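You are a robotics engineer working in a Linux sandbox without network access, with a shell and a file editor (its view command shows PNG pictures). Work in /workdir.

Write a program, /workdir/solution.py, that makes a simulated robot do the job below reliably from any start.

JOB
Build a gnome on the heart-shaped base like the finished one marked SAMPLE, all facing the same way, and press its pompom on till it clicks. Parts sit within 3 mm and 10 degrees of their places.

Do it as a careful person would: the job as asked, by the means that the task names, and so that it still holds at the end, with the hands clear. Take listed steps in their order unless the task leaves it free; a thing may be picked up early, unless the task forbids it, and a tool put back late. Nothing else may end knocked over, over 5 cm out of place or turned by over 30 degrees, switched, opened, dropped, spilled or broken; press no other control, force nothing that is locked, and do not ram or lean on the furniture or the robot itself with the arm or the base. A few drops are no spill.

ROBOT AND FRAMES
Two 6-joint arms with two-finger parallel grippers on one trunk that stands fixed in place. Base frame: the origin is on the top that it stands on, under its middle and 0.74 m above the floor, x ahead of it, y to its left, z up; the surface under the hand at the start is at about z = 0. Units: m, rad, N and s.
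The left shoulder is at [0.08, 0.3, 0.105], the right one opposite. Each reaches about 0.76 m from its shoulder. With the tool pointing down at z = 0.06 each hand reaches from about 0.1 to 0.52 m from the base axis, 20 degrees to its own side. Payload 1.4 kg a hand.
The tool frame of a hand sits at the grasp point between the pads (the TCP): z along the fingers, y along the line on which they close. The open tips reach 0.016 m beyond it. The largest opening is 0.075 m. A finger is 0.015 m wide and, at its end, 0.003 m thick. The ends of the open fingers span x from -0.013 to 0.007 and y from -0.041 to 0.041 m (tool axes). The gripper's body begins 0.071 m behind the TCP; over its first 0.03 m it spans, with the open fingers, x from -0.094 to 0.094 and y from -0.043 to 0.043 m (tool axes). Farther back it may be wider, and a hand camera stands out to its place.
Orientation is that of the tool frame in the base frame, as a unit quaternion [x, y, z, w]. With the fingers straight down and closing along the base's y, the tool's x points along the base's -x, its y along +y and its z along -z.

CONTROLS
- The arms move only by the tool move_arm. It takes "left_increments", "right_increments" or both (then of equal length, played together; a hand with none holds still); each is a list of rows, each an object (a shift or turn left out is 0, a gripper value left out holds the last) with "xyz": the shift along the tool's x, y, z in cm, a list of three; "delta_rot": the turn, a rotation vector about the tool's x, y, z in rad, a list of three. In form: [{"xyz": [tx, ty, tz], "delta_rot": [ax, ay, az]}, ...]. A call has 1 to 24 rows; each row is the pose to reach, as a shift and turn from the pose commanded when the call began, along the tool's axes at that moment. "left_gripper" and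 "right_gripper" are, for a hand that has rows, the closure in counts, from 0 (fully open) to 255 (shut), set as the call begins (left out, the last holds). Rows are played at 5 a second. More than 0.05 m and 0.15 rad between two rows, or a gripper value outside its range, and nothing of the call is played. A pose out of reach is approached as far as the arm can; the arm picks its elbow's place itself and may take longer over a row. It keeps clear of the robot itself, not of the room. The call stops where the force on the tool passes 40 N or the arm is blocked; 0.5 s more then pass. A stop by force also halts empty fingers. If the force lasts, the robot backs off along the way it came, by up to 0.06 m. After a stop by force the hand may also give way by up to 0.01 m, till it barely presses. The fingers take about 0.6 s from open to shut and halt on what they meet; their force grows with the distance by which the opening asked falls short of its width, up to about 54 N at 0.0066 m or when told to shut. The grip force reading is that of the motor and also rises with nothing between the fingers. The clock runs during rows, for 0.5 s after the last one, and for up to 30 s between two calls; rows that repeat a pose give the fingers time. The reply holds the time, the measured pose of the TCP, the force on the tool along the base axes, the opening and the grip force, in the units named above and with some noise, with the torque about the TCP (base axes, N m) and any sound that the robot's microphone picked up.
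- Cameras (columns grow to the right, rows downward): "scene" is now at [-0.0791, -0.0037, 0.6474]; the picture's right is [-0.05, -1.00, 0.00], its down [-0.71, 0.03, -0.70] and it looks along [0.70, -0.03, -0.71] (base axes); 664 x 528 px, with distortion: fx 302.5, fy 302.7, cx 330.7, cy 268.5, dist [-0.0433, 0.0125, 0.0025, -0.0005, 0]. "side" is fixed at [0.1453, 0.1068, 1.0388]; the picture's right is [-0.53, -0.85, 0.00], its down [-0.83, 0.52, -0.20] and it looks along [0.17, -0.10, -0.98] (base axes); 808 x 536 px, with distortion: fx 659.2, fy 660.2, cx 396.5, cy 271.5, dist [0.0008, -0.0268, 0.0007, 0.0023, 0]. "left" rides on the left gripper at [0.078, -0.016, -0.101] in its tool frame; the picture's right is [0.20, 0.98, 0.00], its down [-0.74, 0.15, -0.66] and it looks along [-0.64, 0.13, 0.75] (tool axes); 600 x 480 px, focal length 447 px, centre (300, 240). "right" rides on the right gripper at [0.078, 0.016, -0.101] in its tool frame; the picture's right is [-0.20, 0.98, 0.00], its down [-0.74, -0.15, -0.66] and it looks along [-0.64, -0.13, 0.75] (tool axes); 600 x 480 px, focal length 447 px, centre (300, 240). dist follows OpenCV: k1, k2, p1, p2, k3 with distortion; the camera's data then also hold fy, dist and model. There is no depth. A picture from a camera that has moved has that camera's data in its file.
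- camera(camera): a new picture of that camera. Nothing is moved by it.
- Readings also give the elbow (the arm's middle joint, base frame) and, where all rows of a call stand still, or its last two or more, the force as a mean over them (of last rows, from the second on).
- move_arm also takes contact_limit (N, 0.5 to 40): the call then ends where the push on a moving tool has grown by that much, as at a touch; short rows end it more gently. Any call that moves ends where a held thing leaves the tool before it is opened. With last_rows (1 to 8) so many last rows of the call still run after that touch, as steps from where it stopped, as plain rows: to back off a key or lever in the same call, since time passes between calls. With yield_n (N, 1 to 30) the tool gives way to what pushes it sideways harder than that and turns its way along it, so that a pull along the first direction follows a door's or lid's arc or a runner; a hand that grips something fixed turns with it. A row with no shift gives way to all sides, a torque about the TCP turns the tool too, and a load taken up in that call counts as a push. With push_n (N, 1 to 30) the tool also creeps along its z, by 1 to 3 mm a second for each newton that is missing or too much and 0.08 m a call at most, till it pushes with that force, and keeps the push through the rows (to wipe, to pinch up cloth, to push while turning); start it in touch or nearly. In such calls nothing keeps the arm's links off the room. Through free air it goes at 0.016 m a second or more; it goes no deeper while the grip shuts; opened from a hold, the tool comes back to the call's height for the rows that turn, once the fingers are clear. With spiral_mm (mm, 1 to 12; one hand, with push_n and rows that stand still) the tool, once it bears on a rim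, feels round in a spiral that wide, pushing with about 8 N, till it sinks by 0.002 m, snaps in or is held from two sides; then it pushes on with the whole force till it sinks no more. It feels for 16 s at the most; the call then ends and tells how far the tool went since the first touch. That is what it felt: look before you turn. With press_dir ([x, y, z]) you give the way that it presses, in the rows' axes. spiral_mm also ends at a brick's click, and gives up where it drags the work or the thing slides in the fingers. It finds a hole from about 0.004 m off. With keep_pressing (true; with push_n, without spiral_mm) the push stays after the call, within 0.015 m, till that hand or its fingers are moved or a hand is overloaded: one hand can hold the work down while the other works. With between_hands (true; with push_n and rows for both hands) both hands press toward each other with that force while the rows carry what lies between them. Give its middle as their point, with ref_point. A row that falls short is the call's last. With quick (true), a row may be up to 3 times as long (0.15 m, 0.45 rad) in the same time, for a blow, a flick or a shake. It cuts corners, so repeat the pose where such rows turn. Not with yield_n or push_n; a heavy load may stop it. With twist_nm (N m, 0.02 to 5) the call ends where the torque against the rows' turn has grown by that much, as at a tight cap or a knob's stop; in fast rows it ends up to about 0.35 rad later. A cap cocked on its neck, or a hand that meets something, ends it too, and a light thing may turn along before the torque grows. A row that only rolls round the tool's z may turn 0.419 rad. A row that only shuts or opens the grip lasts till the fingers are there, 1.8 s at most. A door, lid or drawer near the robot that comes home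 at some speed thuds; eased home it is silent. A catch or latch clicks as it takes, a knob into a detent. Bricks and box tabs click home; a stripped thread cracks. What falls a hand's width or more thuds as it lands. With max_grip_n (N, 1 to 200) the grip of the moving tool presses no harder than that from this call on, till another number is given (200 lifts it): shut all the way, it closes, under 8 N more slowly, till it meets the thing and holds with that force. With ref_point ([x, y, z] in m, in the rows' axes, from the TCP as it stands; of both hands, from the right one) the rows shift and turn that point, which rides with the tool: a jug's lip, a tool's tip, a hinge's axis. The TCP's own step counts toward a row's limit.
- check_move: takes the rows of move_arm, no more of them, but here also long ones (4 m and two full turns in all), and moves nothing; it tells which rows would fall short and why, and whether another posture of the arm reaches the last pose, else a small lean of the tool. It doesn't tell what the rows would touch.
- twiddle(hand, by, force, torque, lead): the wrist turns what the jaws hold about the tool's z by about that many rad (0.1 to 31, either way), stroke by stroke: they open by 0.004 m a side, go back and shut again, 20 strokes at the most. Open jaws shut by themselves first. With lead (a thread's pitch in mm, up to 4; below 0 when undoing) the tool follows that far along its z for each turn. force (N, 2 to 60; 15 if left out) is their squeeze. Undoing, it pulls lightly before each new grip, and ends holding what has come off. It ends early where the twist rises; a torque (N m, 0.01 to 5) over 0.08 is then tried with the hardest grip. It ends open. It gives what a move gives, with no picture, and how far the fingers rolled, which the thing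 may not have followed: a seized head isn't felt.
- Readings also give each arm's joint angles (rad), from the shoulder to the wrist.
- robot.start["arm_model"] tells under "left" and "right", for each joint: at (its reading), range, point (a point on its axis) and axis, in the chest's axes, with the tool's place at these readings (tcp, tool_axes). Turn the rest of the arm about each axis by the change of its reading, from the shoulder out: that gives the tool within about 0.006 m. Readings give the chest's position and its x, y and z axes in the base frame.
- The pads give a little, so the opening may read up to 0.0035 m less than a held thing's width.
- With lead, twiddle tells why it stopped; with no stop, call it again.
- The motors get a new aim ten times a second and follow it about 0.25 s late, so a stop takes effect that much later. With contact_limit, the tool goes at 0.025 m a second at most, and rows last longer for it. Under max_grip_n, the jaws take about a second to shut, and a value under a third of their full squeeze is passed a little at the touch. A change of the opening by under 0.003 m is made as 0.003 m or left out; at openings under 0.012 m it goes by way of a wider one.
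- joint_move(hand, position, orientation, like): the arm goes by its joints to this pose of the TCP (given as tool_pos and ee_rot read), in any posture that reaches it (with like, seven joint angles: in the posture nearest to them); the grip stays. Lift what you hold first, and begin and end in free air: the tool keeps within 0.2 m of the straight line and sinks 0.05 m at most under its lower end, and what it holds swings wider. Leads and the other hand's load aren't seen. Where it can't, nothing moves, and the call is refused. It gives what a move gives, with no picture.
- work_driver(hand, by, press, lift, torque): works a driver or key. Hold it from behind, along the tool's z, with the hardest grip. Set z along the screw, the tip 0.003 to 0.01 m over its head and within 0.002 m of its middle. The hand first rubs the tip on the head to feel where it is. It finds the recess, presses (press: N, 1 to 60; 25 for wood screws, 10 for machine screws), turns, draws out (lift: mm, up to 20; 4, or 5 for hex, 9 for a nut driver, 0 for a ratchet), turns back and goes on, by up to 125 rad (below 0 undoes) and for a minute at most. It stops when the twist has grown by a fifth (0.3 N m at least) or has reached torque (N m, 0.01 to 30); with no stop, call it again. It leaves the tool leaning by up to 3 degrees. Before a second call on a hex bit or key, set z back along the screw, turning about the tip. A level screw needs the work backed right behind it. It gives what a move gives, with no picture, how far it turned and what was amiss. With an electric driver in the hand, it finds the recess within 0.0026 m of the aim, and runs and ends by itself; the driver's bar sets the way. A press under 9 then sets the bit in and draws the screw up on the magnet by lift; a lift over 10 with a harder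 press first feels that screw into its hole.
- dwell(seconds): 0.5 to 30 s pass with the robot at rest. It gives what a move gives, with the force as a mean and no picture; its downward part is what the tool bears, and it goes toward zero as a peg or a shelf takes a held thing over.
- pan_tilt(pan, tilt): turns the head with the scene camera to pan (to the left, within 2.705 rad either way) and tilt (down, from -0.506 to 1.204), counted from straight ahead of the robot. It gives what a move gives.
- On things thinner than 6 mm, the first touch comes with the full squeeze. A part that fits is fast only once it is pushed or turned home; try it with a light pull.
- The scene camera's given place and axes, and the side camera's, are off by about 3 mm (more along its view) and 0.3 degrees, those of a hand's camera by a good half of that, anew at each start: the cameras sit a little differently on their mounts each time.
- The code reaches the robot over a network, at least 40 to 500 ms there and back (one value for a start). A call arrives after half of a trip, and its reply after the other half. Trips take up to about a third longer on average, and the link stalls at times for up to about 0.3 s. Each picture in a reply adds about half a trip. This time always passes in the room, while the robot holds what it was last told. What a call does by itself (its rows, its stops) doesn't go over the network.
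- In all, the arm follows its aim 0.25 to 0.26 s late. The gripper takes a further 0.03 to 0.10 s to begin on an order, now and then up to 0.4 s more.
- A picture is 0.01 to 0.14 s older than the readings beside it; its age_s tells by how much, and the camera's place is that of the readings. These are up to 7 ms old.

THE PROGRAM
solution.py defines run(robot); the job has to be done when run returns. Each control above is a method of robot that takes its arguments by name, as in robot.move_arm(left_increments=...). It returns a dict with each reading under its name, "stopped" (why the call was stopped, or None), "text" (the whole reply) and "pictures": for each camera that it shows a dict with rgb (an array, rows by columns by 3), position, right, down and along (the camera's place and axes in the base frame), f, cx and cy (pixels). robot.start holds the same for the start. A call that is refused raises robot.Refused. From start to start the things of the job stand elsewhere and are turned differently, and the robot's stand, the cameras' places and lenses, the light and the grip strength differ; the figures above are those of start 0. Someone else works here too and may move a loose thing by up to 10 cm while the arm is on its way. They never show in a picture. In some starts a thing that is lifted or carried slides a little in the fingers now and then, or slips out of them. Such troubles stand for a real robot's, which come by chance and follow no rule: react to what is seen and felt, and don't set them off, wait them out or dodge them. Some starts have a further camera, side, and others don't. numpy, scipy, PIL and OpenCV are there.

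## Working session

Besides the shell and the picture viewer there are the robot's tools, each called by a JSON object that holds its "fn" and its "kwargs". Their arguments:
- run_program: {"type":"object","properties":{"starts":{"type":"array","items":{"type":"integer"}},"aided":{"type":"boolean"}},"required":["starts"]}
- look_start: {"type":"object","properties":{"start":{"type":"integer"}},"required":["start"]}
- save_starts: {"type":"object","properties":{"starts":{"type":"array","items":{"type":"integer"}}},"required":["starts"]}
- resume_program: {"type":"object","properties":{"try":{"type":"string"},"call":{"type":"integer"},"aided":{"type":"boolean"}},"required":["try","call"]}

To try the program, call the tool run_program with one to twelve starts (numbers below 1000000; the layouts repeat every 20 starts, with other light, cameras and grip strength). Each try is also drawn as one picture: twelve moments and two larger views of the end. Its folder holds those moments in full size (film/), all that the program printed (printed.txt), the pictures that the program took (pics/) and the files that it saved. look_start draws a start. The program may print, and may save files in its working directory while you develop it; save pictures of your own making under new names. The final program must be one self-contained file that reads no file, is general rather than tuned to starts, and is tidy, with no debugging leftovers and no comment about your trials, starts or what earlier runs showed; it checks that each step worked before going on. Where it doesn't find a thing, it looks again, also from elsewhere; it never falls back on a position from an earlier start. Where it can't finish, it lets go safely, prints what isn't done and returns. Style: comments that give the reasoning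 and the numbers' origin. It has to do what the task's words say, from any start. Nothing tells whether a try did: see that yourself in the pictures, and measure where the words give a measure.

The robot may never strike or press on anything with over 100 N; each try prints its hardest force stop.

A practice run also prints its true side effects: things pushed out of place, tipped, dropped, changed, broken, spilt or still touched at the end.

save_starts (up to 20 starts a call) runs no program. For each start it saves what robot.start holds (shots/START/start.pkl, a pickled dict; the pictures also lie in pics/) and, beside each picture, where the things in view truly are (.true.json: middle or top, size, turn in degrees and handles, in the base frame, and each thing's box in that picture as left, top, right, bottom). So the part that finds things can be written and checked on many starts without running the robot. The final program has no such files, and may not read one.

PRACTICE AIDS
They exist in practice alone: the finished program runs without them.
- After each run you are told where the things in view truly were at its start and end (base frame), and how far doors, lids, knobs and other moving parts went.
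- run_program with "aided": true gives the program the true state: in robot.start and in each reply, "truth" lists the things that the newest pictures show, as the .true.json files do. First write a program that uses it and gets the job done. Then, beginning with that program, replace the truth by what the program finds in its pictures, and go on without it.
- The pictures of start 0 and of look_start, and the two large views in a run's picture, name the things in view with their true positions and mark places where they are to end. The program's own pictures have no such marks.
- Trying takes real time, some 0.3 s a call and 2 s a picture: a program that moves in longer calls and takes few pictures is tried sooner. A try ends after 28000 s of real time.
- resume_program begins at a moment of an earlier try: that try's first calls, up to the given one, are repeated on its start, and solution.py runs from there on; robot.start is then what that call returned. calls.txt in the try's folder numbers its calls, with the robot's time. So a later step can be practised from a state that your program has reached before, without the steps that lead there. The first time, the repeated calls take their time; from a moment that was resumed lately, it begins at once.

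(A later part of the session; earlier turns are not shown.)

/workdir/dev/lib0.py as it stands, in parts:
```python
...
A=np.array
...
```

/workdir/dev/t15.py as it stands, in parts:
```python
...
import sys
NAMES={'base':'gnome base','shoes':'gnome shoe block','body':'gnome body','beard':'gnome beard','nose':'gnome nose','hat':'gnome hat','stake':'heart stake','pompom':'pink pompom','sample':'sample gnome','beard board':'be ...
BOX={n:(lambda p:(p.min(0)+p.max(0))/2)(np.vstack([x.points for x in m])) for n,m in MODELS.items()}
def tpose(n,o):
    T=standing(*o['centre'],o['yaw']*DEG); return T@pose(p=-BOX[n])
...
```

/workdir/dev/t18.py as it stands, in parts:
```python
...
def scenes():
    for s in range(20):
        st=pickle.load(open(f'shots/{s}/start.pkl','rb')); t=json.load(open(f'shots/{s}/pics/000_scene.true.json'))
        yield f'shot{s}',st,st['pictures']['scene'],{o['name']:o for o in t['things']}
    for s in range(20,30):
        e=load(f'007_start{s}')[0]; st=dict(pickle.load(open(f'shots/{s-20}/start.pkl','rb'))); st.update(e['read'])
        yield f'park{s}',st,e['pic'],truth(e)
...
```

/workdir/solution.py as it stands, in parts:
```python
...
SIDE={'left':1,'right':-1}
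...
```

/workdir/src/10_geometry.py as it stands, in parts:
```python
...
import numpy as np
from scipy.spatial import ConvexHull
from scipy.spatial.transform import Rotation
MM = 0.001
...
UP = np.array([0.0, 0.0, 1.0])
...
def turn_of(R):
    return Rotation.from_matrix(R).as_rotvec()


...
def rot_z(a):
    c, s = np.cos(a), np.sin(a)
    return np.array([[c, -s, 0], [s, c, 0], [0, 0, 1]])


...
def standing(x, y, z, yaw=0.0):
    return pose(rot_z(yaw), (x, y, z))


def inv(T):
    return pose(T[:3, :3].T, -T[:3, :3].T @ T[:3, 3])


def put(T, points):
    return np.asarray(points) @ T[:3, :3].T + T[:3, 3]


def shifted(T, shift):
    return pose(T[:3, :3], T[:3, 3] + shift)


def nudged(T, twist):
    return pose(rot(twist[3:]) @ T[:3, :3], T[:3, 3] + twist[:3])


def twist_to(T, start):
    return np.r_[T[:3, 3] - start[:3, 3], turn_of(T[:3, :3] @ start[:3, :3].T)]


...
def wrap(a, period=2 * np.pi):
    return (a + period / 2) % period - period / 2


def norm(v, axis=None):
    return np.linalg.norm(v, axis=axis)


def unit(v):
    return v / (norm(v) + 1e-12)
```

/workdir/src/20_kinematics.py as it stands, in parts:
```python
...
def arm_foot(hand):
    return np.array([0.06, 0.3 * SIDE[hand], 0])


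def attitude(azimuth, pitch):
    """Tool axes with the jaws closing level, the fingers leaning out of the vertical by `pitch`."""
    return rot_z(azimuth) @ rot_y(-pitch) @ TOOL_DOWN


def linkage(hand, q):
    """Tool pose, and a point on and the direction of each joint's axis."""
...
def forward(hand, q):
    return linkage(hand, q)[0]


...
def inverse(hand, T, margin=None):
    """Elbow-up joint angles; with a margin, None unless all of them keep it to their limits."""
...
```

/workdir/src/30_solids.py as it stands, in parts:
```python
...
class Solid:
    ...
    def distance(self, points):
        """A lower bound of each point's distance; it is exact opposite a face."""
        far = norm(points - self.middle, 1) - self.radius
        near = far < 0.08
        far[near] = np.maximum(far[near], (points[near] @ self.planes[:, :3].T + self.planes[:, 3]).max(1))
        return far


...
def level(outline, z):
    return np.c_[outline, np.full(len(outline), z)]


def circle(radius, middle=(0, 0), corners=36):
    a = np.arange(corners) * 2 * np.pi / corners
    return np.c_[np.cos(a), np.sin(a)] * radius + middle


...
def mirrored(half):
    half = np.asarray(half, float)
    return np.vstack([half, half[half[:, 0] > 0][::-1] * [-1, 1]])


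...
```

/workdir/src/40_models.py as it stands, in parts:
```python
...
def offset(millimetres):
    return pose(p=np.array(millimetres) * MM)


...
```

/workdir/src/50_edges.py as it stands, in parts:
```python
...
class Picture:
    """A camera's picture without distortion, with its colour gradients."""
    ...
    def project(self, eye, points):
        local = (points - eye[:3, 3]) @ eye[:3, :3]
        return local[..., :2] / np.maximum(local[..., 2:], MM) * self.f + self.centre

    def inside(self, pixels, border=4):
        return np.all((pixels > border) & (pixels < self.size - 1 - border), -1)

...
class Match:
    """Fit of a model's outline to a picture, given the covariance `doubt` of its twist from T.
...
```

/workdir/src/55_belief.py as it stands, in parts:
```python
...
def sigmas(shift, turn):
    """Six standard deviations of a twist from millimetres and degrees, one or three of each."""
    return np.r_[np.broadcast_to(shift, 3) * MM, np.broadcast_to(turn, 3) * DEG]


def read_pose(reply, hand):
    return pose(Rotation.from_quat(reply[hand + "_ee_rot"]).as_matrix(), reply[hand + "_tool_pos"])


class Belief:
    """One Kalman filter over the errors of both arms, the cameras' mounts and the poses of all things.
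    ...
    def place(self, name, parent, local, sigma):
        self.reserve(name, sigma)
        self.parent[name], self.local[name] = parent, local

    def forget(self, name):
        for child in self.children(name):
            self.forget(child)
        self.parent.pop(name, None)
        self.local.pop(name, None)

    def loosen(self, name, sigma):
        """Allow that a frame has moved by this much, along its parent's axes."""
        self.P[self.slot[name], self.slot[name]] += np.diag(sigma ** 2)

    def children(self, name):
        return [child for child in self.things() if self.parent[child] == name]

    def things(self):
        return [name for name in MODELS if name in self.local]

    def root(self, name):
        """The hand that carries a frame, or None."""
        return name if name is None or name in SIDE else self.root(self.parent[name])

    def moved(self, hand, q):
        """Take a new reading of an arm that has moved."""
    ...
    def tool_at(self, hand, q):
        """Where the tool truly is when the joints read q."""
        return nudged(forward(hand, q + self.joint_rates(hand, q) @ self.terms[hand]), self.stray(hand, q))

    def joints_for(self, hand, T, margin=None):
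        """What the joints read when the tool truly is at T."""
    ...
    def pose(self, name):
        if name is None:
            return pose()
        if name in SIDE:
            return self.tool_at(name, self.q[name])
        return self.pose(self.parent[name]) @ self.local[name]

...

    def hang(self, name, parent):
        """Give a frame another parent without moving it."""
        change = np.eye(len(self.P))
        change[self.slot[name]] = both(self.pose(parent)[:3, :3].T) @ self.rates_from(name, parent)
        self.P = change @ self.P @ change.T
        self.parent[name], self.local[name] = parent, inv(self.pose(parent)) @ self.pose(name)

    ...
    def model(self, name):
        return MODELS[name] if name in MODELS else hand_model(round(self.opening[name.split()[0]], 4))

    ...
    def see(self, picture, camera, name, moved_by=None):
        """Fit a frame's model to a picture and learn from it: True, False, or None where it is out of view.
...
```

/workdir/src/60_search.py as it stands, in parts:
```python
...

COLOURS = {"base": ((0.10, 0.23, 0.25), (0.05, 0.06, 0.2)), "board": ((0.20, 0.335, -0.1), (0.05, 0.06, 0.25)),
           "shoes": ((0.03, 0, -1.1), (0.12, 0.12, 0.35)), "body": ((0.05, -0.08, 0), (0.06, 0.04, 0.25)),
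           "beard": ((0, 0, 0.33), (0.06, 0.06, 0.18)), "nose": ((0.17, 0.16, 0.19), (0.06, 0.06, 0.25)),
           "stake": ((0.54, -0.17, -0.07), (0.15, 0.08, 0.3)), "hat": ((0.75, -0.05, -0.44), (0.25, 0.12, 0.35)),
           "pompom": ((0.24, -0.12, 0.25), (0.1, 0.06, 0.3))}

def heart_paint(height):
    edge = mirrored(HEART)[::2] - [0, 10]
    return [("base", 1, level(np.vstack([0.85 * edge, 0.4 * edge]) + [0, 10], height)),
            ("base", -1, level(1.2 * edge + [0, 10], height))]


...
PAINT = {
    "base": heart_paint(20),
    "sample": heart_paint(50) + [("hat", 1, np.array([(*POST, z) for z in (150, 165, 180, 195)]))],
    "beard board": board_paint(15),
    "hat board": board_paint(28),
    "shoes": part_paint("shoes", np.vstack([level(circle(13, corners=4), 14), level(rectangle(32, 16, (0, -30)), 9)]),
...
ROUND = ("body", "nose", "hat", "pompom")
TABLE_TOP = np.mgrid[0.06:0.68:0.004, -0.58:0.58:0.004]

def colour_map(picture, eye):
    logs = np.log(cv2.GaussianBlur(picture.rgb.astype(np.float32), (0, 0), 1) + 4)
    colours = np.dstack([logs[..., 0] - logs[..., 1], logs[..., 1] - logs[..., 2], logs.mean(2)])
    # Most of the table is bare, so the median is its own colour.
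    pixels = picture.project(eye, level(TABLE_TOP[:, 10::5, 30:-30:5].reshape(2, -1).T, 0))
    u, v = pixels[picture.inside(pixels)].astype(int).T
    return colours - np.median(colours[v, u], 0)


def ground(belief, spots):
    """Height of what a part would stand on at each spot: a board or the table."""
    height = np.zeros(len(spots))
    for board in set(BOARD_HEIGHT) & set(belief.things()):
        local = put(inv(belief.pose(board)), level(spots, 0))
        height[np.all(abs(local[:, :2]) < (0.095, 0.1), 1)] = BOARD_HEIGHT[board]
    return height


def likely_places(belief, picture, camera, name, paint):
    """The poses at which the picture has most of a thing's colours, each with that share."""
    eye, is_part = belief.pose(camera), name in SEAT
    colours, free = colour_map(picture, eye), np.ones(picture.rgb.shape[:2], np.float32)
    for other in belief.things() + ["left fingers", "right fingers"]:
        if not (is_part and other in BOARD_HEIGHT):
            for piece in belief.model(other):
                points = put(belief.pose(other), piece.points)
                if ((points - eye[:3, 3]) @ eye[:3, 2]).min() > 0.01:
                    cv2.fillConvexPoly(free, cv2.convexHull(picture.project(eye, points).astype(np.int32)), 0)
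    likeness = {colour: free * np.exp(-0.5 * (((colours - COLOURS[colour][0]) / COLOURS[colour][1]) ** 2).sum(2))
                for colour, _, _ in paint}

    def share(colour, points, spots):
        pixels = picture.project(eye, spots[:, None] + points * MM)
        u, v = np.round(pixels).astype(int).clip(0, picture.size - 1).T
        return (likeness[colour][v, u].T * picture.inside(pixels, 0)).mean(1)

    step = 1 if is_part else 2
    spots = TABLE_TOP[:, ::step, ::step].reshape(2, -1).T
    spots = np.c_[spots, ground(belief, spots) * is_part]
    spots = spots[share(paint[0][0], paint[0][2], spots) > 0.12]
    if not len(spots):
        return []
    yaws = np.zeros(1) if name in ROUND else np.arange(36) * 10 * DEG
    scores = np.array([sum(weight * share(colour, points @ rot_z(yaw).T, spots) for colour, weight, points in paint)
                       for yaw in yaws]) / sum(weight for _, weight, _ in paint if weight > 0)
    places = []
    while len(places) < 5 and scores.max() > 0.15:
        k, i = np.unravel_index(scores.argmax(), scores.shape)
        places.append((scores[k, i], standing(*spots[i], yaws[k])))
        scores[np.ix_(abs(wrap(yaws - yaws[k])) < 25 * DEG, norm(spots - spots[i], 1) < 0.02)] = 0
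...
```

View /workdir/v/a.png

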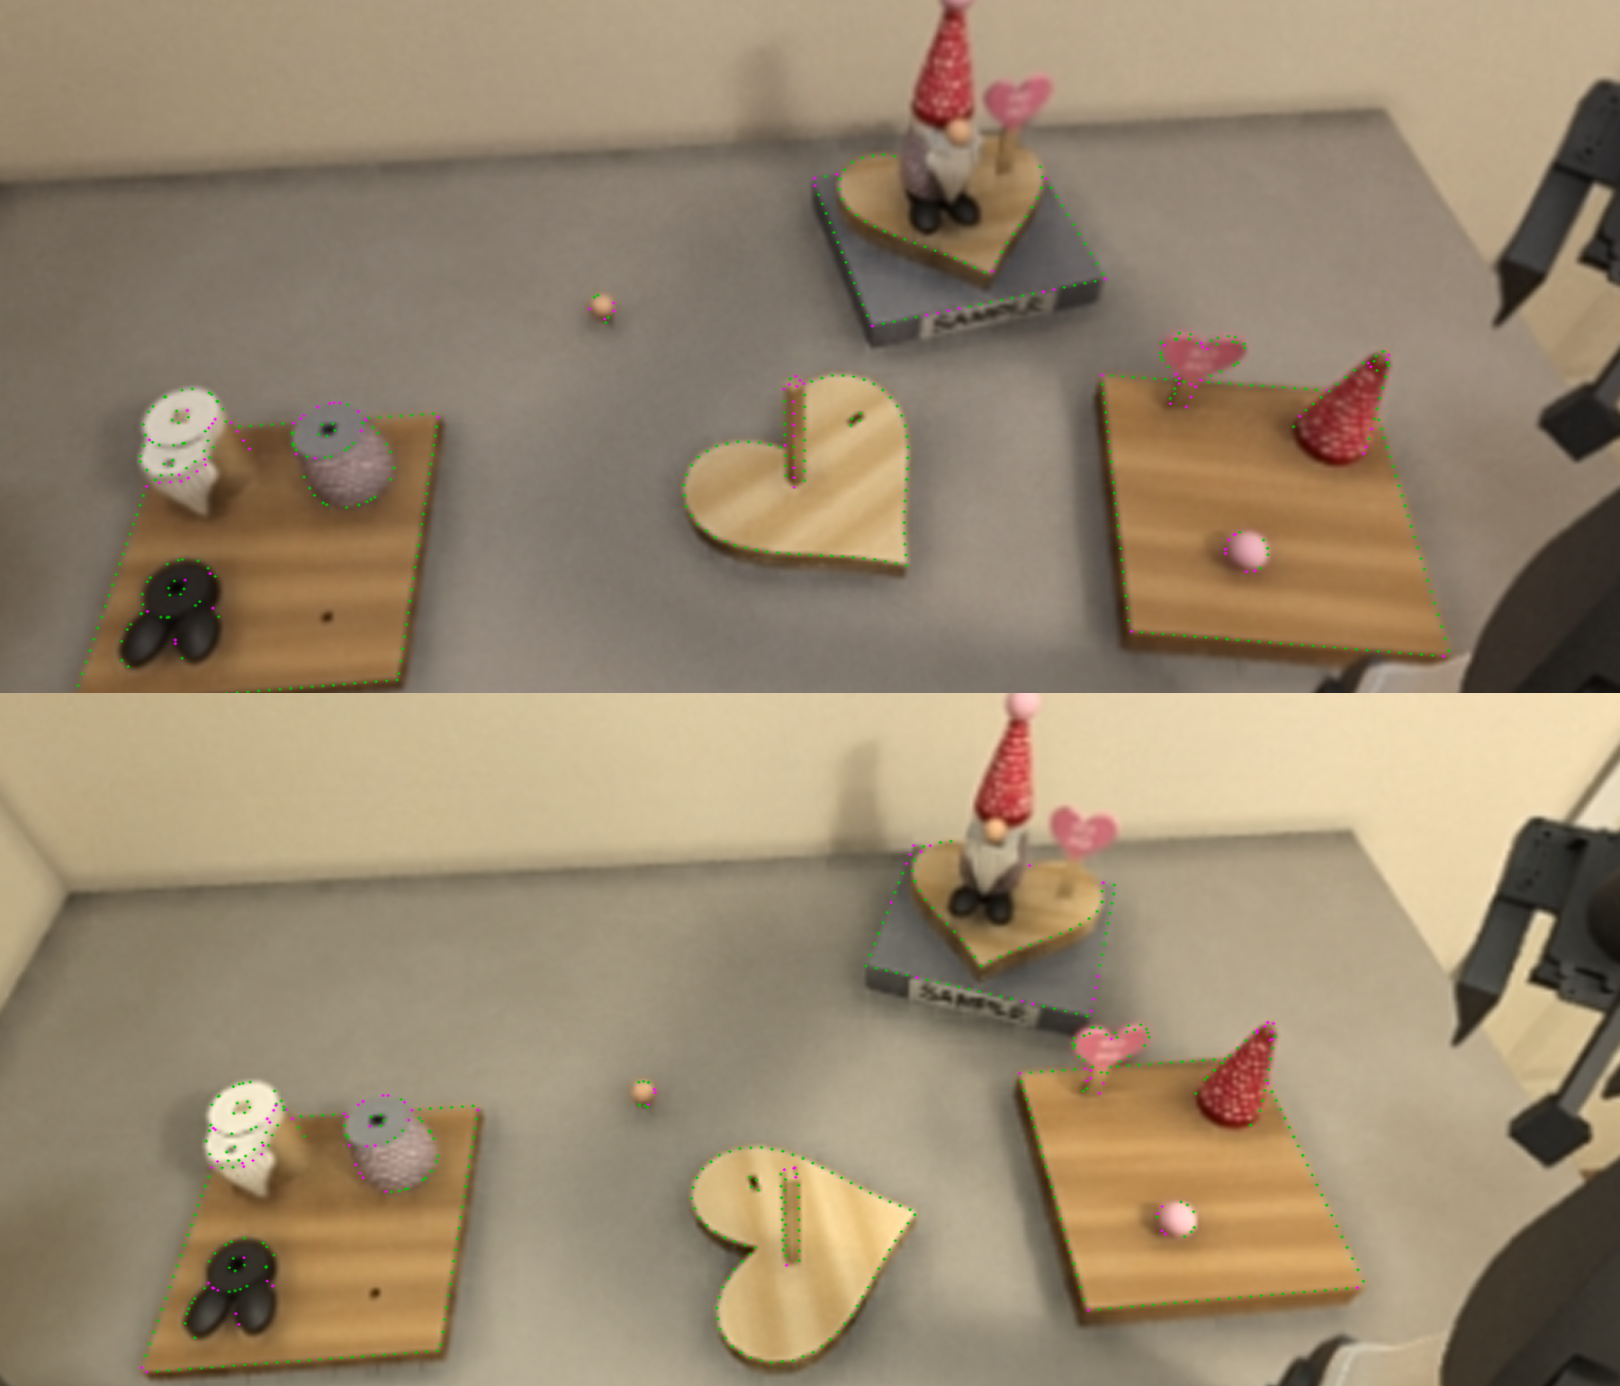

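```bash
cd /workdir; python - <<'E'
s=open('src/60_search.py').read()
s=s[:s.index('def colour_map')]
s=s.replace('''           "pompom": ((0.24, -0.12, 0.25), (0.1, 0.06, 0.3))}''','''           "pompom": ((0.24, -0.12, 0.25), (0.1, 0.06, 0.3)), "plinth": ((-0.07, -0.12, -0.2), (0.05, 0.05, 0.25))}''')
s=s.replace('''    "sample": heart_paint(50) + [("hat", 1, np.array([(*POST, z) for z in (150, 165, 180, 195)]))],''','''    "sample": heart_paint(50) + [("hat", 1, np.array([(*POST, z) for z in (150, 165, 180, 195)])),
                                 ("plinth", 1, level(mirrored([[40, -75], [80, -75], [80, -45]]), 30))],''')
s+='''def ground(belief, spots):
    """Height of what a part would stand on at each spot: a board or the table."""
    height = np.zeros(len(spots))
    for board in set(BOARD_HEIGHT) & set(belief.things()):
        local = put(inv(belief.pose(board)), level(spots, 0))
        height[np.all(abs(local[:, :2]) < (0.095, 0.1), 1)] = BOARD_HEIGHT[board]
    return height


class Search:
    """Looks for one thing by its colours, in those parts of a picture that no other thing explains."""

    def __init__(self, belief, picture, camera, name):
        self.belief, self.picture, self.camera, self.name = belief, picture, camera, name
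        self.eye = belief.pose(camera)
        # A board is nearly square: the parts on it tell its front.
        self.paint = PAINT[name] + [(part, 0.3, PAINT[part][0][2] + spot) for part, (board, spot) in STOCK.items()
                                    if board == name and belief.parent.get(part, name) == name]
        logs = np.log(cv2.GaussianBlur(picture.rgb.astype(np.float32), (0, 0), 1) + 4)
        colours = np.dstack([logs[..., 0] - logs[..., 1], logs[..., 1] - logs[..., 2], logs.mean(2)])
        # Most of the table is bare, so the median is its own colour.
        pixels = picture.project(self.eye, level(TABLE_TOP[:, 10::5, 30:-30:5].reshape(2, -1).T, 0))
        u, v = pixels[picture.inside(pixels)].astype(int).T
        colours -= np.median(colours[v, u], 0)
        free = self.unexplained()
        self.likeness = {key: free * np.exp(-0.5 * (((colours - COLOURS[key][0]) / COLOURS[key][1]) ** 2).sum(2))
                         for key, _, _ in self.paint}

    def unexplained(self):
        belief, free = self.belief, np.ones(self.picture.rgb.shape[:2], np.float32)
        skipped = belief.family(self.name) + list(BOARD_HEIGHT) * (self.name in SEAT)
        for other in set(belief.things() + ["left fingers", "right fingers"]) - set(skipped):
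            for piece in belief.model(other):
                points = put(belief.pose(other), piece.points)
                if ((points - self.eye[:3, 3]) @ self.eye[:3, 2]).min() > 0.01:
                    cv2.fillConvexPoly(free, cv2.convexHull(np.int32(self.picture.project(self.eye, points))), 0)
        return free

    def share(self, paint, spots, R):
        """How much of the paint is seen if the thing stands at each of the spots, turned by R."""
        total = 0
        for colour, weight, points in paint:
            pixels = self.picture.project(self.eye, spots[:, None] + points @ R.T * MM)
            u, v = np.round(pixels).astype(int).clip(0, self.picture.size - 1).T
            total = total + weight * (self.likeness[colour][v, u].T * self.picture.inside(pixels, 0)).mean(1)
        return total / sum(weight for _, weight, _ in paint if weight > 0)

    def share_where_believed(self):
        T = self.belief.pose(self.name)
        return self.share(self.paint, T[:3, 3] + level(circle(3 * MM, corners=6), 0), T[:3, :3]).max()

    def places(self):
        step = 1 if self.name in SEAT else 2
        spots = TABLE_TOP[:, ::step, ::step].reshape(2, -1).T
        spots = np.c_[spots, ground(self.belief, spots) * (self.name in SEAT)]
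        spots = spots[self.share(self.paint[:1], spots, np.eye(3)) > 0.1]
        yaws = np.zeros(1) if self.name in ROUND else np.arange(36) * 10 * DEG
        scores = np.array([self.share(self.paint, spots, rot_z(yaw)) for yaw in yaws])
        found = []
        while len(found) < 5 and scores.size and scores.max() > 0.2:
            k, i = np.unravel_index(scores.argmax(), scores.shape)
            found.append((scores[k, i], standing(*spots[i], yaws[k])))
            scores[np.ix_(abs(wrap(yaws - yaws[k])) < 25 * DEG, norm(spots - spots[i], 1) < 0.02)] = 0
        return found

    def best(self):
        """The likeliest pose anywhere on the table and the boards, or None. The edges decide among the few best."""
        doubt = np.diag(sigmas((5, 5, 0.5), (0.2, 0.2, 0.1 if self.name in ROUND else 7)) ** 2)
        screens, rated = self.belief.screens(self.name), []
        for share, T in self.places():
            match = Match(self.picture, self.eye, MODELS[self.name], T, doubt, screens)
            if match.quality > 0.45 or self.name in SEAT:
                rated.append((share + match.quality * (0.4 if self.name in SEAT else 1),
                              nudged(T, match.twist) if match.quality > 0.45 else T))
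        return max(rated, key=lambda entry: entry[0])[1] if rated else None


'''
open('src/60_search.py','w').write(s)
s=open('src/55_belief.py').read()
a=s.index('    def forget(self'); b=s.index('    def loosen')
s=s[:a]+s[b:]
s=s.replace('''    def children(self, name):
        return [child for child in self.things() if self.parent[child] == name]
''','''    def family(self, name):
        """A frame and all things that hang on it."""
        return [name] + [kin for child in self.things() if self.parent[child] == name for kin in self.family(child)]
''')
s=s.replace('''    def hang(self''','''    def sight(self, name, camera, T, sigma):
        """Put a thing where a camera shows it: it shares that camera's errors, besides its own `sigma`."""
        self.place(name, camera, inv(self.pose(camera)) @ T, np.zeros(6))
        self.hang(name, None)
        # It stands on something level, so an error of the camera moves it along the line of sight instead.
        ray = T[:3, 3] - self.pose(camera)[:3, 3]
        change = np.eye(len(self.P))
        change[self.slot[name], self.slot[name]] = np.diag([1, 1, 1, 0, 0, 1.0])
        change[self.slot[name], self.slot[name].start + 2] -= np.r_[ray / ray[2], 0, 0, 0]
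        self.P = change @ self.P @ change.T
        self.loosen(name, sigma)

    def hang(self''')
open('src/55_belief.py','w').write(s)
E
cat > dev/t19.py <<'E'
NOMAIN2=1
exec(open('dev/t18.py').read())
for tag,st,pic,tr in scenes():
    B=Belief(st); v=Picture(pic); B.place('scene camera',None,v.told,sigmas(4,.35)); LOG=[]; t=time.time(); out=[]
    def chk(n,T):
        if NAMES[n] not in tr: return
        e=twist_to(T,tpose(n,tr[NAMES[n]])); bad=norm(e[:3])>.022 or (n not in ROUND and abs(e[5])>.1)
        if bad: out.append(f'{n} BAD {norm(e[:3])*1000:.0f}mm {e[5]/DEG:.0f}deg')
    for n in ('beard board','hat board','base','sample'):
        T=Search(B,v,'scene camera',n).best()
        if T is None: out.append(n+':--'); continue
        B.sight(n,'scene camera',T,sigmas((3,3,.2),(.05,.05,2))); chk(n,T)
        if not B.see(v,'scene camera',n): out.append(n+':X')
    for n,(b,p) in STOCK.items():
        if b in B.local: B.place(n,b,offset(p),sigmas((1,1,.3),(.2,.2,1)))
    for n in STOCK:
        if n not in B.local: continue
        S=Search(B,v,'scene camera',n); sh=S.share_where_believed(); out.append('%.1f'%sh)
        if sh<.25 or tag[0]=='p':
            T=S.best()
            if T is None: out.append(n+':--')
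            elif sh<.25 or n not in('beard','stake'): chk(n,T); out.append('(%.1f)'%S.places()[0][0])
    print(tag,'%.1fs'%(time.time()-t),*out)
E
python dev/t19.py
```

```text
shot0 1.6s 0.9 0.6 0.6 0.0 (0.8) 0.7 0.4 0.4
shot1 3.6s sample:-- 0.9 0.5 0.2 beard BAD 648mm 120deg (0.9) 0.5 0.6 0.3 0.7
shot2 1.6s sample:-- 0.7 0.6 0.4 -0.0 (0.8) 0.9 0.6 0.9
shot3 1.7s sample:-- 0.9 0.6 0.9 -0.0 (0.9) 0.7 0.7 0.9
shot4 1.9s 0.9 0.4 0.5 -0.0 (0.9) 0.7 0.9 0.9
shot5 1.9s 0.9 0.6 0.7 -0.0 (0.9) 0.9 0.7 0.9
shot6 5.1s beard board BAD 586mm -8deg hat board BAD 559mm 7deg sample:-- -0.0 shoes BAD 929mm -140deg (0.8) -0.0 body BAD 539mm 90deg (0.2) -0.0 beard BAD 86mm 40deg (0.9) -0.0 nose BAD 27mm 90deg (0.7) 0.0 stake BAD 267mm -6deg (0.9) 0.0 hat BAD 52mm 97deg (0.3) -0.0 (0.9)
shot7 1.8s hat board:-- 1.0 0.6 0.6 -0.0 (0.8)
shot8 1.9s 0.7 0.6 0.4 -0.0 (0.9) 1.0 0.5 0.9
shot9 2.0s 0.6 0.6 0.5 -0.0 (0.6) 0.9 0.7 0.7
shot10 1.8s sample:-- 0.9 0.5 0.7 0.7 0.6 0.0 hat BAD 376mm 88deg (0.9) 0.7
shot11 1.6s 0.9 0.6 0.6 0.7 0.8 0.0 hat:-- 0.6
shot12 2.0s 0.9 0.6 0.8 -0.0 (0.9) 0.9 0.7 0.7
shot13 4.2s 0.6 0.6 0.0 beard BAD 237mm -110deg (0.7) -0.0 (0.9) 0.9 0.8 0.9
shot14 2.1s 0.8 0.6 0.4 -0.0 (0.8) 0.8 0.7 0.8
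shot15 1.7s sample:-- 0.8 0.6 0.4 0.5 0.9 0.2 hat BAD 28mm 102deg (0.5) 0.5
shot16 1.7s hat board:-- 0.9 0.6 0.7 -0.0 (0.8)
shot17 1.6s sample:-- 0.9 0.5 0.5 -0.0 (0.8) 0.9 0.0 hat:-- 0.6
shot18 1.9s 0.9 0.6 0.6 -0.0 (0.9) 0.9 0.5 0.9
shot19 1.8s 0.5 0.6 0.4 -0.0 (0.9) 0.7 0.0 hat:-- 0.9
park20 4.3s 0.8 (0.9) 0.6 (0.6) 0.6 -0.0 (0.9) 0.9 0.8 (0.9) 0.8 (0.8)
park21 4.3s 0.9 (0.9) 0.6 (0.7) 0.4 0.8 (0.8) 1.0 0.7 (0.8) 0.7 (0.7)
park22 4.3s sample:-- 0.9 (0.9) 0.7 (0.8) 0.6 -0.0 nose BAD 363mm 131deg (0.9) 1.0 0.8 (0.8) 0.8 (0.8)
park23 4.2s 0.9 (0.9) 0.5 (0.6) 0.5 -0.0 (0.9) 0.8 0.9 (0.9) 0.8 (0.9)
park24 4.4s 0.9 (0.9) 0.5 (0.7) 0.4 0.0 (0.8) 0.7 0.8 (0.9) 0.7 (0.7)
park25 4.1s 0.9 (0.9) 0.6 (0.7) 0.3 -0.0 (0.8) 0.8 0.8 (0.9) 0.7 (0.7)
park26 5.1s 0.9 (0.9) 0.7 (0.8) 0.2 beard BAD 286mm 50deg (0.7) 0.4 (0.4) 0.9 0.9 (0.9) 0.4 (0.5)
park27 4.2s 0.9 (0.9) 0.6 (0.7) 0.4 0.0 (0.8) 0.4 0.7 (0.8) 0.6 (0.7)
park28 4.3s 0.9 (0.9) 0.6 (0.8) 0.6 -0.0 (0.9) 0.9 0.9 (0.9) 0.8 (0.7)
park29 4.0s sample:-- 0.9 (0.9) 0.7 (0.8) 0.6 -0.0 (1.0) 0.9 0.8 (0.9) 0.8 (0.7)
```

```bash
cd /workdir; cat > dev/t20.py <<'E'
NOMAIN2=1
exec(open('dev/t18.py').read())
for tag,st,pic,tr in scenes():
  if tag in ('park22','park29','park28'):
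    B=Belief(st); v=Picture(pic); B.place('scene camera',None,v.told,sigmas(4,.35)); LOG=[]
    S=Search(B,v,'scene camera','sample'); T0=tpose('sample',tr['sample gnome'])
    print([round(float(S.share([(c,1,p)],T0[None,:3,3],T0[:3,:3])[0]),2) for c,w,p in S.paint])
    for sh,T in S.places():
        m=Match(v,S.eye,MODELS['sample'],T,np.diag(sigmas((5,5,.5),(.2,.2,7))**2),[]); print(round(sh,2),twist_to(T,T0)[[0,1,5]],round(m.quality,2),m.twist)
    logs=np.log(cv2.GaussianBlur(v.rgb.astype(np.float32),(0,0),1)+4); F=np.dstack([logs[...,0]-logs[...,1],logs[...,1]-logs[...,2],logs.mean(2)])
    uv=v.project(S.eye,put(T0,S.paint[3][2]*MM)).astype(int); u2=v.project(S.eye,A([[.45,.1,0]])).astype(int); print(np.median(F[uv[:,1],uv[:,0]],0)-F[u2[0,1],u2[0,0]])
E
python dev/t20.py
```

```text
[0.14, 0.0, 0.64, 0.72]
0.42 [ 0.032 -0.008  0.349] 0.24 [ 0.001  0.004 -0.     0.001 -0.     0.291]
0.4 [ 0.024  0.024 -1.222] 0.43 [-0.013 -0.01  -0.     0.    -0.001 -0.343]
0.38 [ 0.048 -0.008  0.873] 0.26 [ 0.004  0.005  0.    -0.001 -0.    -0.076]
0.38 [ 0.024  0.016 -0.698] 0.22 [ 0.002  0.008 -0.     0.    -0.     0.21 ]
0.38 [ 0.048  0.024 -1.396] 0.23 [ 0.001 -0.002  0.    -0.     0.001 -0.144]
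[-0.045 -0.08  -0.181]
[0.1, 0.0, 0.8, 0.65]
0.36 [ 0.019 -0.024  0.384] 0.29 [-0.007  0.002 -0.     0.    -0.    -0.06 ]
0.36 [ 0.019 -0.024  1.257] 0.24 [-0.007  0.015 -0.    -0.     0.001  0.241]
0.3 [-0.005 -0.024  0.384] 0.3 [-0.002  0.003 -0.     0.     0.    -0.074]
0.3 [ 0.019 -0.024 -0.14 ] 0.63 [-0.018  0.015 -0.    -0.001 -0.001  0.127]
0.29 [ 0.011 -0.024  1.955] 0.3 [-0.007  0.003 -0.     0.001 -0.    -0.192]
[-0.035 -0.08  -0.288]
[0.1, 0.0, 0.93, 0.8]
0.46 [ 0.009 -0.018  0.07 ] 0.64 [-0.011  0.011 -0.    -0.001 -0.    -0.065]
0.4 [ 0.033  0.014 -1.152] 0.25 [-0.003 -0.    -0.    -0.    -0.     0.122]
0.37 [ 0.009 -0.018  1.641] 0.38 [-0.006  0.004 -0.    -0.     0.     0.009]
0.37 [ 0.009 -0.018  0.593] 0.29 [-0.004 -0.001 -0.     0.001 -0.    -0.276]
0.34 [ 0.017 -0.026  1.117] 0.2 [ 0.007 -0.002  0.    -0.     0.     0.016]
[-0.045 -0.086 -0.235]
```

```bash
cd /workdir; python - <<'E'
s=open('src/60_search.py').read()
s=s.replace('''        spots = spots[self.share(self.paint[:1], spots, np.eye(3)) > 0.1]
        yaws = np.zeros(1) if self.name in ROUND else np.arange(36) * 10 * DEG
''','''        yaws = np.zeros(1) if self.name in ROUND else np.arange(36) * 10 * DEG
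        rough = np.max([self.share(self.paint, spots, rot_z(yaw)) for yaw in yaws[::6]], 0)
        spots = spots[np.argsort(-rough)[:800]]
''').replace('and scores.size and','and')
s=s.replace('"base": ((0.10, 0.23, 0.25), (0.05, 0.06, 0.2))','"base": ((0.11, 0.24, 0.18), (0.05, 0.06, 0.28))').replace('(-0.07, -0.12, -0.2), (0.05, 0.05, 0.25)','(-0.045, -0.085, -0.23), (0.04, 0.04, 0.25)')
open('src/60_search.py','w').write(s)
E
python dev/t19.py | grep -E "BAD|--|X" | cut -c1-150
```

```text
shot1 3.2s sample:-- 0.9 0.5 0.2 beard BAD 648mm 120deg (0.9) 0.5 0.6 0.3 0.7
shot6 5.0s beard board BAD 586mm -8deg hat board BAD 559mm 7deg -0.0 shoes BAD 913mm 160deg (0.8) -0.0 body:-- -0.0 beard BAD 86mm -151deg (0.9) -0.0 
shot7 2.6s hat board:-- sample BAD 12mm -90deg 1.0 0.6 0.6 -0.0 (0.8)
shot10 2.8s 0.9 0.5 0.7 0.7 0.6 0.0 hat:-- 0.7
shot11 2.7s 0.9 0.6 0.6 0.7 0.8 0.0 hat:-- 0.6
shot13 3.5s 0.6 0.7 0.0 beard BAD 243mm -110deg (0.6) -0.0 (0.9) 0.9 0.8 0.9
shot15 2.7s 0.8 0.5 0.4 0.5 0.9 0.2 hat BAD 28mm 102deg (0.5) 0.5
shot16 2.6s hat board:-- 0.9 0.6 0.7 -0.0 (0.8)
shot17 2.5s sample:-- 0.9 0.5 0.5 -0.0 (0.8) 0.9 0.0 hat:-- 0.6
shot19 2.8s 0.5 0.6 0.4 -0.0 (0.9) 0.7 0.0 hat:-- 0.9
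park26 4.6s 0.9 (0.9) 0.7 (0.8) 0.2 beard BAD 286mm 50deg (0.7) 0.4 (0.4) 0.9 0.9 (0.9) 0.4 (0.5)
```

```bash
cd /workdir; cat > src/70_room.py <<'E'
# ---------------------------------------------------------------- free room
# An arm is a cloud of spheres (x, y, z, radius). The fingers are exact; the rest is padded,
# the more the farther it is from them, so that one least clearance serves for all of it.

@lru_cache(32)
def hand_spheres(hand, opening):
    spheres = []
    for z in (15.6, 12, 8, 4, 0, -5, -11, -18, -26, -36, -48):
        low, high, inner, outer = (np.interp(-z, -FINGER[:, 0], FINGER[:, k]) for k in range(1, 5))
        spheres += [(x, side * (opening / MM / 2 + y), z, 0.4 + max(0, -z) / 25) for side in (1, -1)
                    for y in (inner, outer) for x in np.linspace(low, high, 3 + int(max(0, -z) / 15))]
    spheres += [(x, y, -73, 16) for x in np.linspace(-85, 10, 8) for y in np.linspace(-54, 54, 9)]
    spheres += [(-44, 0, z, 40) for z in (-105, -135, -166)]
    # The camera, a cube of 26 mm, and its stalk.
    spheres += [(80, -16 * SIDE[hand], -106, 23)] + [(x, -16 * SIDE[hand], -108, 13) for x in (5, 25, 45)]
    return np.array(spheres) * MM


def link_spheres(hand, q):
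    _, (foot, shoulder, elbow, wrist, centre, _), _ = linkage(hand, q)
    points = np.vstack([np.linspace(centre, wrist, 2), np.linspace(wrist, elbow, 6)[1:],
                        np.linspace(elbow, shoulder, 5)[1:], foot + 0.05 * UP])
    return np.c_[points, np.full(len(points), 0.047)]


def spheres_at(T, spheres):
    return np.c_[put(T, spheres[:, :3]), spheres[:, 3]]


def gap(spheres, others):
    apart = cdist(spheres[:, :3], others[:, :3]) - others[:, 3]
    return apart.min(1) - spheres[:, 3]


def surface(name):
    """Some points on a thing, as spheres."""
    points = np.vstack([piece.points[::len(piece.points) // 40 + 1] for piece in MODELS[name]
                        if isinstance(piece, Solid)])
    return np.c_[points, np.zeros(len(points))]


# The head's mast; and the table's top, whose walls stand behind and to the left.
MAST = np.array([[-0.05, 0, z, 0.05] for z in np.arange(0, 0.7, 0.06)])
FARTHEST, WIDEST = 0.68, 0.60


class Room:
    """What one arm must keep clear of, as now believed. `touching` are things that it is meant to touch."""

    def __init__(self, belief, hand, opening=None, touching=(), loaded=True, other_q=None):
        self.belief, self.hand, other = belief, hand, OTHER[hand]
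        self.own = self.cloud(hand, belief.opening[hand] if opening is None else opening, loaded)
        other_q = belief.q[other] if other_q is None else other_q
        self.other = np.vstack([spheres_at(belief.tool_at(other, other_q), self.cloud(other, belief.opening[other])),
                                link_spheres(other, other_q)])
        # The robot stops its arms short of each other by itself, so these keep 15 mm more.
        self.other = np.vstack([self.other[::-2] + [0, 0, 0, 0.015], MAST])
        self.things = [(MODELS[name], inv(belief.pose(name))) for name in belief.things()
                       if belief.root(name) is None and name not in touching]

    def cloud(self, hand, opening, loaded=True):
        back = inv(self.belief.pose(hand))
        return np.vstack([hand_spheres(hand, round(opening, 3))]
                         + [spheres_at(back @ self.belief.pose(name), surface(name))
                            for name in self.belief.family(hand)[1:] if loaded])

    def clearance(self, postures):
        """The least distance to anything, for each posture."""
        hands = np.array([spheres_at(self.belief.tool_at(self.hand, q), self.own) for q in postures])
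        links = np.array([link_spheres(self.hand, q) for q in postures])
        own_arm = [gap(hand[::3], link[-4:]).min() for hand, link in zip(hands, links)]
        spheres = np.concatenate([hands, links[:, :7]], 1).reshape(-1, 4)
        points = spheres[:, :3]
        free = np.min([points[:, 2], FARTHEST - points[:, 0], WIDEST - points[:, 1]], 0)
        for model, back in self.things:
            local = put(back, points)
            near = np.flatnonzero(norm(local[:, :2], 1) < 0.2)
            for piece in model:
                if isinstance(piece, Solid):
                    free[near] = np.minimum(free[near], piece.distance(local[near]))
        free -= spheres[:, 3]
        free[::3] = np.minimum(free[::3], gap(spheres[::3], self.other))
        return np.minimum(free.reshape(len(postures), -1).min(1), own_arm)

    def sweep(self, start, end):
        """How far the hand goes between two postures, counting its turn at a lever of 10 cm."""
        twist = twist_to(forward(self.hand, end), forward(self.hand, start))
        return norm(twist[:3]) + 0.1 * norm(twist[3:])

    def detours(self, q):
        """Postures above a given one and drawn back from it, leaning out as far as the wrist then has to."""
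        T = forward(self.hand, q)
        back = unit((arm_foot(self.hand) - T[:3, 3]) * [1, 1, 0])
        for up, away in ((0.03, 0), (0.07, 0), (0.12, 0), (0.18, 0.02), (0.02, 0.07), (0.08, 0.08), (0.15, 0.12)):
            q = inverse(self.hand, shifted(T, up * UP + away * back))
            yield q.clip(JOINT_MIN + 0.1, JOINT_MAX - 0.1)

    def route(self, goal, wanted=0.012):
        """The shortest of some ways by straight lines in joint space that keeps clear, or None."""
        ends = [self.belief.q[self.hand], goal]
        at_ends = np.minimum(self.clearance(ends) - 1.5 * MM, wanted)
        postures = [ends[0], *self.detours(ends[0]), *self.detours(goal), parked(self.hand), goal]
        last = len(postures) - 1

        @lru_cache(None)
        def is_free(i, j):
            line = np.linspace(postures[i], postures[j], 3 + int(self.sweep(postures[i], postures[j]) / 0.012))
            # Close to its ends a way need be only about as clear as they are.
            needed = [min(wanted, *(room + 0.15 * self.sweep(q, end) for room, end in zip(at_ends, ends)))
                      for q in line]
            return np.all(self.clearance(line) > needed)

        lengths = np.array([[self.sweep(a, b) + 0.03 for b in postures] for a in postures])
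        while True:
            total, before = dijkstra(lengths, indices=0, return_predecessors=True)
            if np.isinf(total[last]):
                return None
            way = [last]
            while way[0]:
                way.insert(0, before[way[0]])
            blocked = next(((i, j) for i, j in zip(way, way[1:]) if not is_free(i, j)), None)
            if blocked is None:
                return [postures[i] for i in way[1:]]
            lengths[blocked] = lengths[blocked[::-1]] = np.inf


def parked(hand):
    """High and out to the side, where the arm hides nothing from the head."""
    return inverse(hand, pose(attitude(0.65 * SIDE[hand], 0.45), (0.24, 0.44 * SIDE[hand], 0.21)))


E
cat > src/75_arms.py <<'E'
# ---------------------------------------------------------------- moving

class Trouble(Exception):
    """A step did not work. The things are looked over again before the next try."""


# How far each joint stays behind its command through friction, in radians.
FRICTION = np.array([6, 13, 12, 9, 8, 7]) * 1e-3


class Arms:
    """Moves the arms through joint postures, and tells the belief what they read.

    Rows count from the pose last commanded, which is not told; it is kept here as `goal`, the
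    posture meant, plus `lead`, by which the command runs ahead of it to overcome the friction.
    """

    def __init__(self, robot, belief):
        self.robot, self.belief, self.reply = robot, belief, robot.start
        self.goal = dict(belief.q)
        self.lead = {hand: np.zeros(6) for hand in SIDE}

    def send(self, hand, postures, push=0, **options):
        """Play one call of rows; `push` is a further lead for each, to press with."""
        belief = self.belief
        base = forward(hand, self.goal[hand] + self.lead[hand])
        rows = []
        for q in postures:
            step = q - self.goal[hand]
            self.lead[hand] = (self.lead[hand] + 3 * step).clip(-FRICTION, FRICTION)
            # The first link trails its motor by the gear's backlash, which some 4 mrad take up.
            belief.slack[hand] = np.clip(belief.slack[hand] - step[0] / 0.002, -1, 1)
            self.goal[hand] = q
            row = inv(base) @ forward(hand, q + self.lead[hand])
            rows.append({"xyz": (100 * row[:3, 3]).tolist(), "delta_rot": turn_of(row[:3, :3]).tolist()})
        self.reply = self.robot.move_arm(**{hand + "_increments": rows}, **options)
        belief.opening[hand] = self.reply[hand + "_gripper_width"]
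        q = inverse(hand, read_pose(self.reply, hand))
        if norm(q - belief.q[hand]) > 0.004 or len(postures) > 2:
            belief.moved(hand, q)
        if self.reply["stopped"]:
            self.goal[hand], self.lead[hand] = q, np.zeros(6)
            raise Trouble(f"the {hand} arm was stopped: {self.reply['stopped']}")

    def play(self, hand, postures, **options):
        """Play rows, and one more for the arm to come to rest."""
        postures = [*postures, postures[-1]]
        for first in range(0, len(postures), 24):
            self.send(hand, postures[first:first + 24], **options)

    def trim(self, hand, share=1.0):
        """Take what the arm missed its goal by as an error of the command, which the next move makes good."""
        self.goal[hand] = self.goal[hand] + share * (self.belief.q[hand] - self.goal[hand])

    def eased(self, hand, start, end, pace=0.04):
        """Rows along a straight line in joint space, starting and ending slowly."""
        poses = [forward(hand, q) for q in np.linspace(start, end, 9)]
        steps = 8 * np.array([twist_to(b, a) for a, b in zip(poses, poses[1:])])
        count = 1 + int(np.pi / 2 * max(norm(steps[:, :3], 1).max() / pace, norm(steps[:, 3:], 1).max() / (2.6 * pace)))
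        return [start + (end - start) * (1 - np.cos(np.pi * (k + 1) / count)) / 2 for k in range(count)]

    def travel(self, hand, goal, opening=None):
        """Go to a posture by a way that is clear of everything."""
        way = Room(self.belief, hand, opening).route(goal)
        if way is None:
            raise Trouble(f"the {hand} arm has no clear way")
        self.trim(hand)
        rows = []
        for q in way:
            rows += self.eased(hand, rows[-1] if rows else self.goal[hand], q)
        self.play(hand, rows, **({} if opening is None else {hand + "_gripper": self.counts(opening)}))

    def vertical(self, hand, q, rise, pace):
        """Rows from a posture straight up (or down) by `rise`, `pace` a row."""
        T = self.belief.tool_at(hand, q)
        count = max(1, int(np.ceil(abs(rise) / pace)))
        return [self.belief.joints_for(hand, shifted(T, UP * rise * (k + 1) / count)) for k in range(count)]

    def run_up(self, hand, q):
        """Rows that come down onto a posture from 2 cm above it.

        A joint that is asked for a small step sticks or jumps. So every joint gets a run of some
        20 mrad in a fixed direction first; the arm then lands within half a millimetre each time.
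        """
        near, top = self.vertical(hand, q, 0.02, 0.01)
        way = np.where(abs(q - top) > 0.01, np.sign(q - top), [1, 1, 1, 1, -1, 1])
        start = top - way * (np.array([0.014, 0.035, 0.035, 0.035, 0.02, 0.02]) - abs(q - top)).clip(0)
        return (self.eased(hand, self.goal[hand], start, 0.025) + [start]
                + list(np.linspace(start, near, 3)[1:]) + list(np.linspace(near, q, 3)[1:]))

    @staticmethod
    def counts(opening):
        return int(np.clip(round(255 * (1 - opening / FULL_OPENING)), 0, 255))

    def open(self, hand, opening):
        self.send(hand, [self.goal[hand]], **{hand + "_gripper": self.counts(opening)})

    def shut(self, hand, force):
        self.send(hand, [self.goal[hand]] * 2, max_grip_n=force, **{hand + "_gripper": 255})
        return self.belief.opening[hand]


E
sed -i 's/^from scipy.spatial import ConvexHull/from scipy.sparse.csgraph import dijkstra\nfrom scipy.spatial import ConvexHull\nfrom scipy.spatial.distance import cdist/' src/10_geometry.py
cat > dev/e7.py <<'E'
import pickle
np.set_printoptions(precision=1,suppress=True,linewidth=170)
def run(robot):
    B=Belief(robot.start); A=Arms(robot,B); rng=np.random.default_rng(0); out=[]
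    def rec(tag,h,q):
        out.append(dict(tag=tag,h=h,q=q,got=B.q[h],lead=A.lead[h].copy(),goal=A.goal[h].copy(),F=A.reply[h+'_wrist_force'],M=A.reply[h+'_ft_torque']))
    for h in SIDE:
        A.play(h,[q.clip(JOINT_MIN+.05,JOINT_MAX-.05) for q in A.vertical(h,B.q[h],.06,.02)]); A.travel(h,parked(h))
    for h in SIDE:
        s=SIDE[h]
        for p,az,pitch in (((.31,0,.19),-s*.55,.72),((.34,s*.28,.19),0.1,.5)):
            T0=pose(attitude(az,pitch),p); A.travel(h,B.joints_for(h,shifted(T0,.03*UP))); rec('travel',h,A.goal[h]); A.trim(h)
            for k in range(9):
                T=shifted(T0,np.r_[rng.normal(0,.0007,2),0]); q=B.joints_for(h,T); rows=A.run_up(h,q)
                if k in (4,6,8): rows+=A.vertical(h,q,-.008,.004); A.play(h,rows); rec('fly',h,rows[-1]); continue
                A.play(h,rows); rec('hover%d'%k,h,q); A.trim(h,1 if k==0 else .5)
                if k in (3,5,7):
                    d={3:.003,5:.005,7:.008}[k]; rows=A.vertical(h,A.goal[h],-d,.004); A.play(h,rows); rec('rest%d'%(d*1000),h,rows[-1])
            q=A.goal[h]; rows=A.vertical(h,q,-.04,.008); A.play(h,rows); rec('down40',h,rows[-1])
            rows=A.vertical(h,A.goal[h],.01,.005); A.play(h,rows); rec('up10',h,rows[-1])
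            rows=A.vertical(h,A.goal[h],.04,.01); A.play(h,rows); rec('up40',h,rows[-1])
        A.travel(h,parked(h))
    pickle.dump(out,open('out.pkl','wb'))
E
cat src/*.py dev/e7.py > solution.py; python -c "exec(open('solution.py').read())"
```

```text
(no output)
```

{"fn": "run_program", "kwargs": {"starts": [23], "aided": true}}

```text
start 23: the program ran to its end; ended at 159 s after 72 calls; force stops 0; side effects: none; picture: runs/008_start23/film.png
truly, at the start (base frame, m): gnome base middle [0.315, -0.006, 0.064], turned -99.0 degrees; gnome shoe block middle [0.249, 0.313, 0.023], turned -92.0 degrees; gnome body middle [0.343, 0.22, 0.043], turned -92.0 degrees; gnome beard middle [0.347, 0.31, 0.052], turned -92.0 degrees; gnome nose middle [0.292, -0.146, 0.013], turned -110.0 degrees; gnome hat middle [0.342, -0.336, 0.075], turned -71.0 degrees; heart stake middle [0.328, -0.235, 0.054], turned -71.0 degrees; pink pompom middle [0.223, -0.297, 0.04], turned -71.0 degrees; beard board middle [0.295, 0.267, 0.041], turned -92.0 degrees; sample gnome middle [0.526, -0.265, 0.121], turned -74.0 degrees; hat board middle [0.273, -0.301, 0.014], turned -71.0 degrees
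truly, at the end (base frame, m): gnome base middle [0.315, -0.006, 0.064], turned -99.0 degrees; gnome shoe block middle [0.249, 0.313, 0.023], turned -92.0 degrees; gnome body middle [0.343, 0.22, 0.043], turned -92.0 degrees; gnome beard middle [0.347, 0.31, 0.052], turned -92.0 degrees; gnome nose middle [0.292, -0.146, 0.013], turned -110.0 degrees; gnome hat middle [0.342, -0.336, 0.075], turned -71.0 degrees; heart stake middle [0.328, -0.235, 0.054], turned -71.0 degrees; pink pompom middle [0.223, -0.297, 0.04], turned -71.0 degrees; hat board middle [0.273, -0.301, 0.014], turned -71.0 degrees; beard board middle [0.295, 0.267, 0.041], turned -92.0 degrees; sample gnome middle [0.526, -0.265, 0.121], turned -74.0 degrees
```

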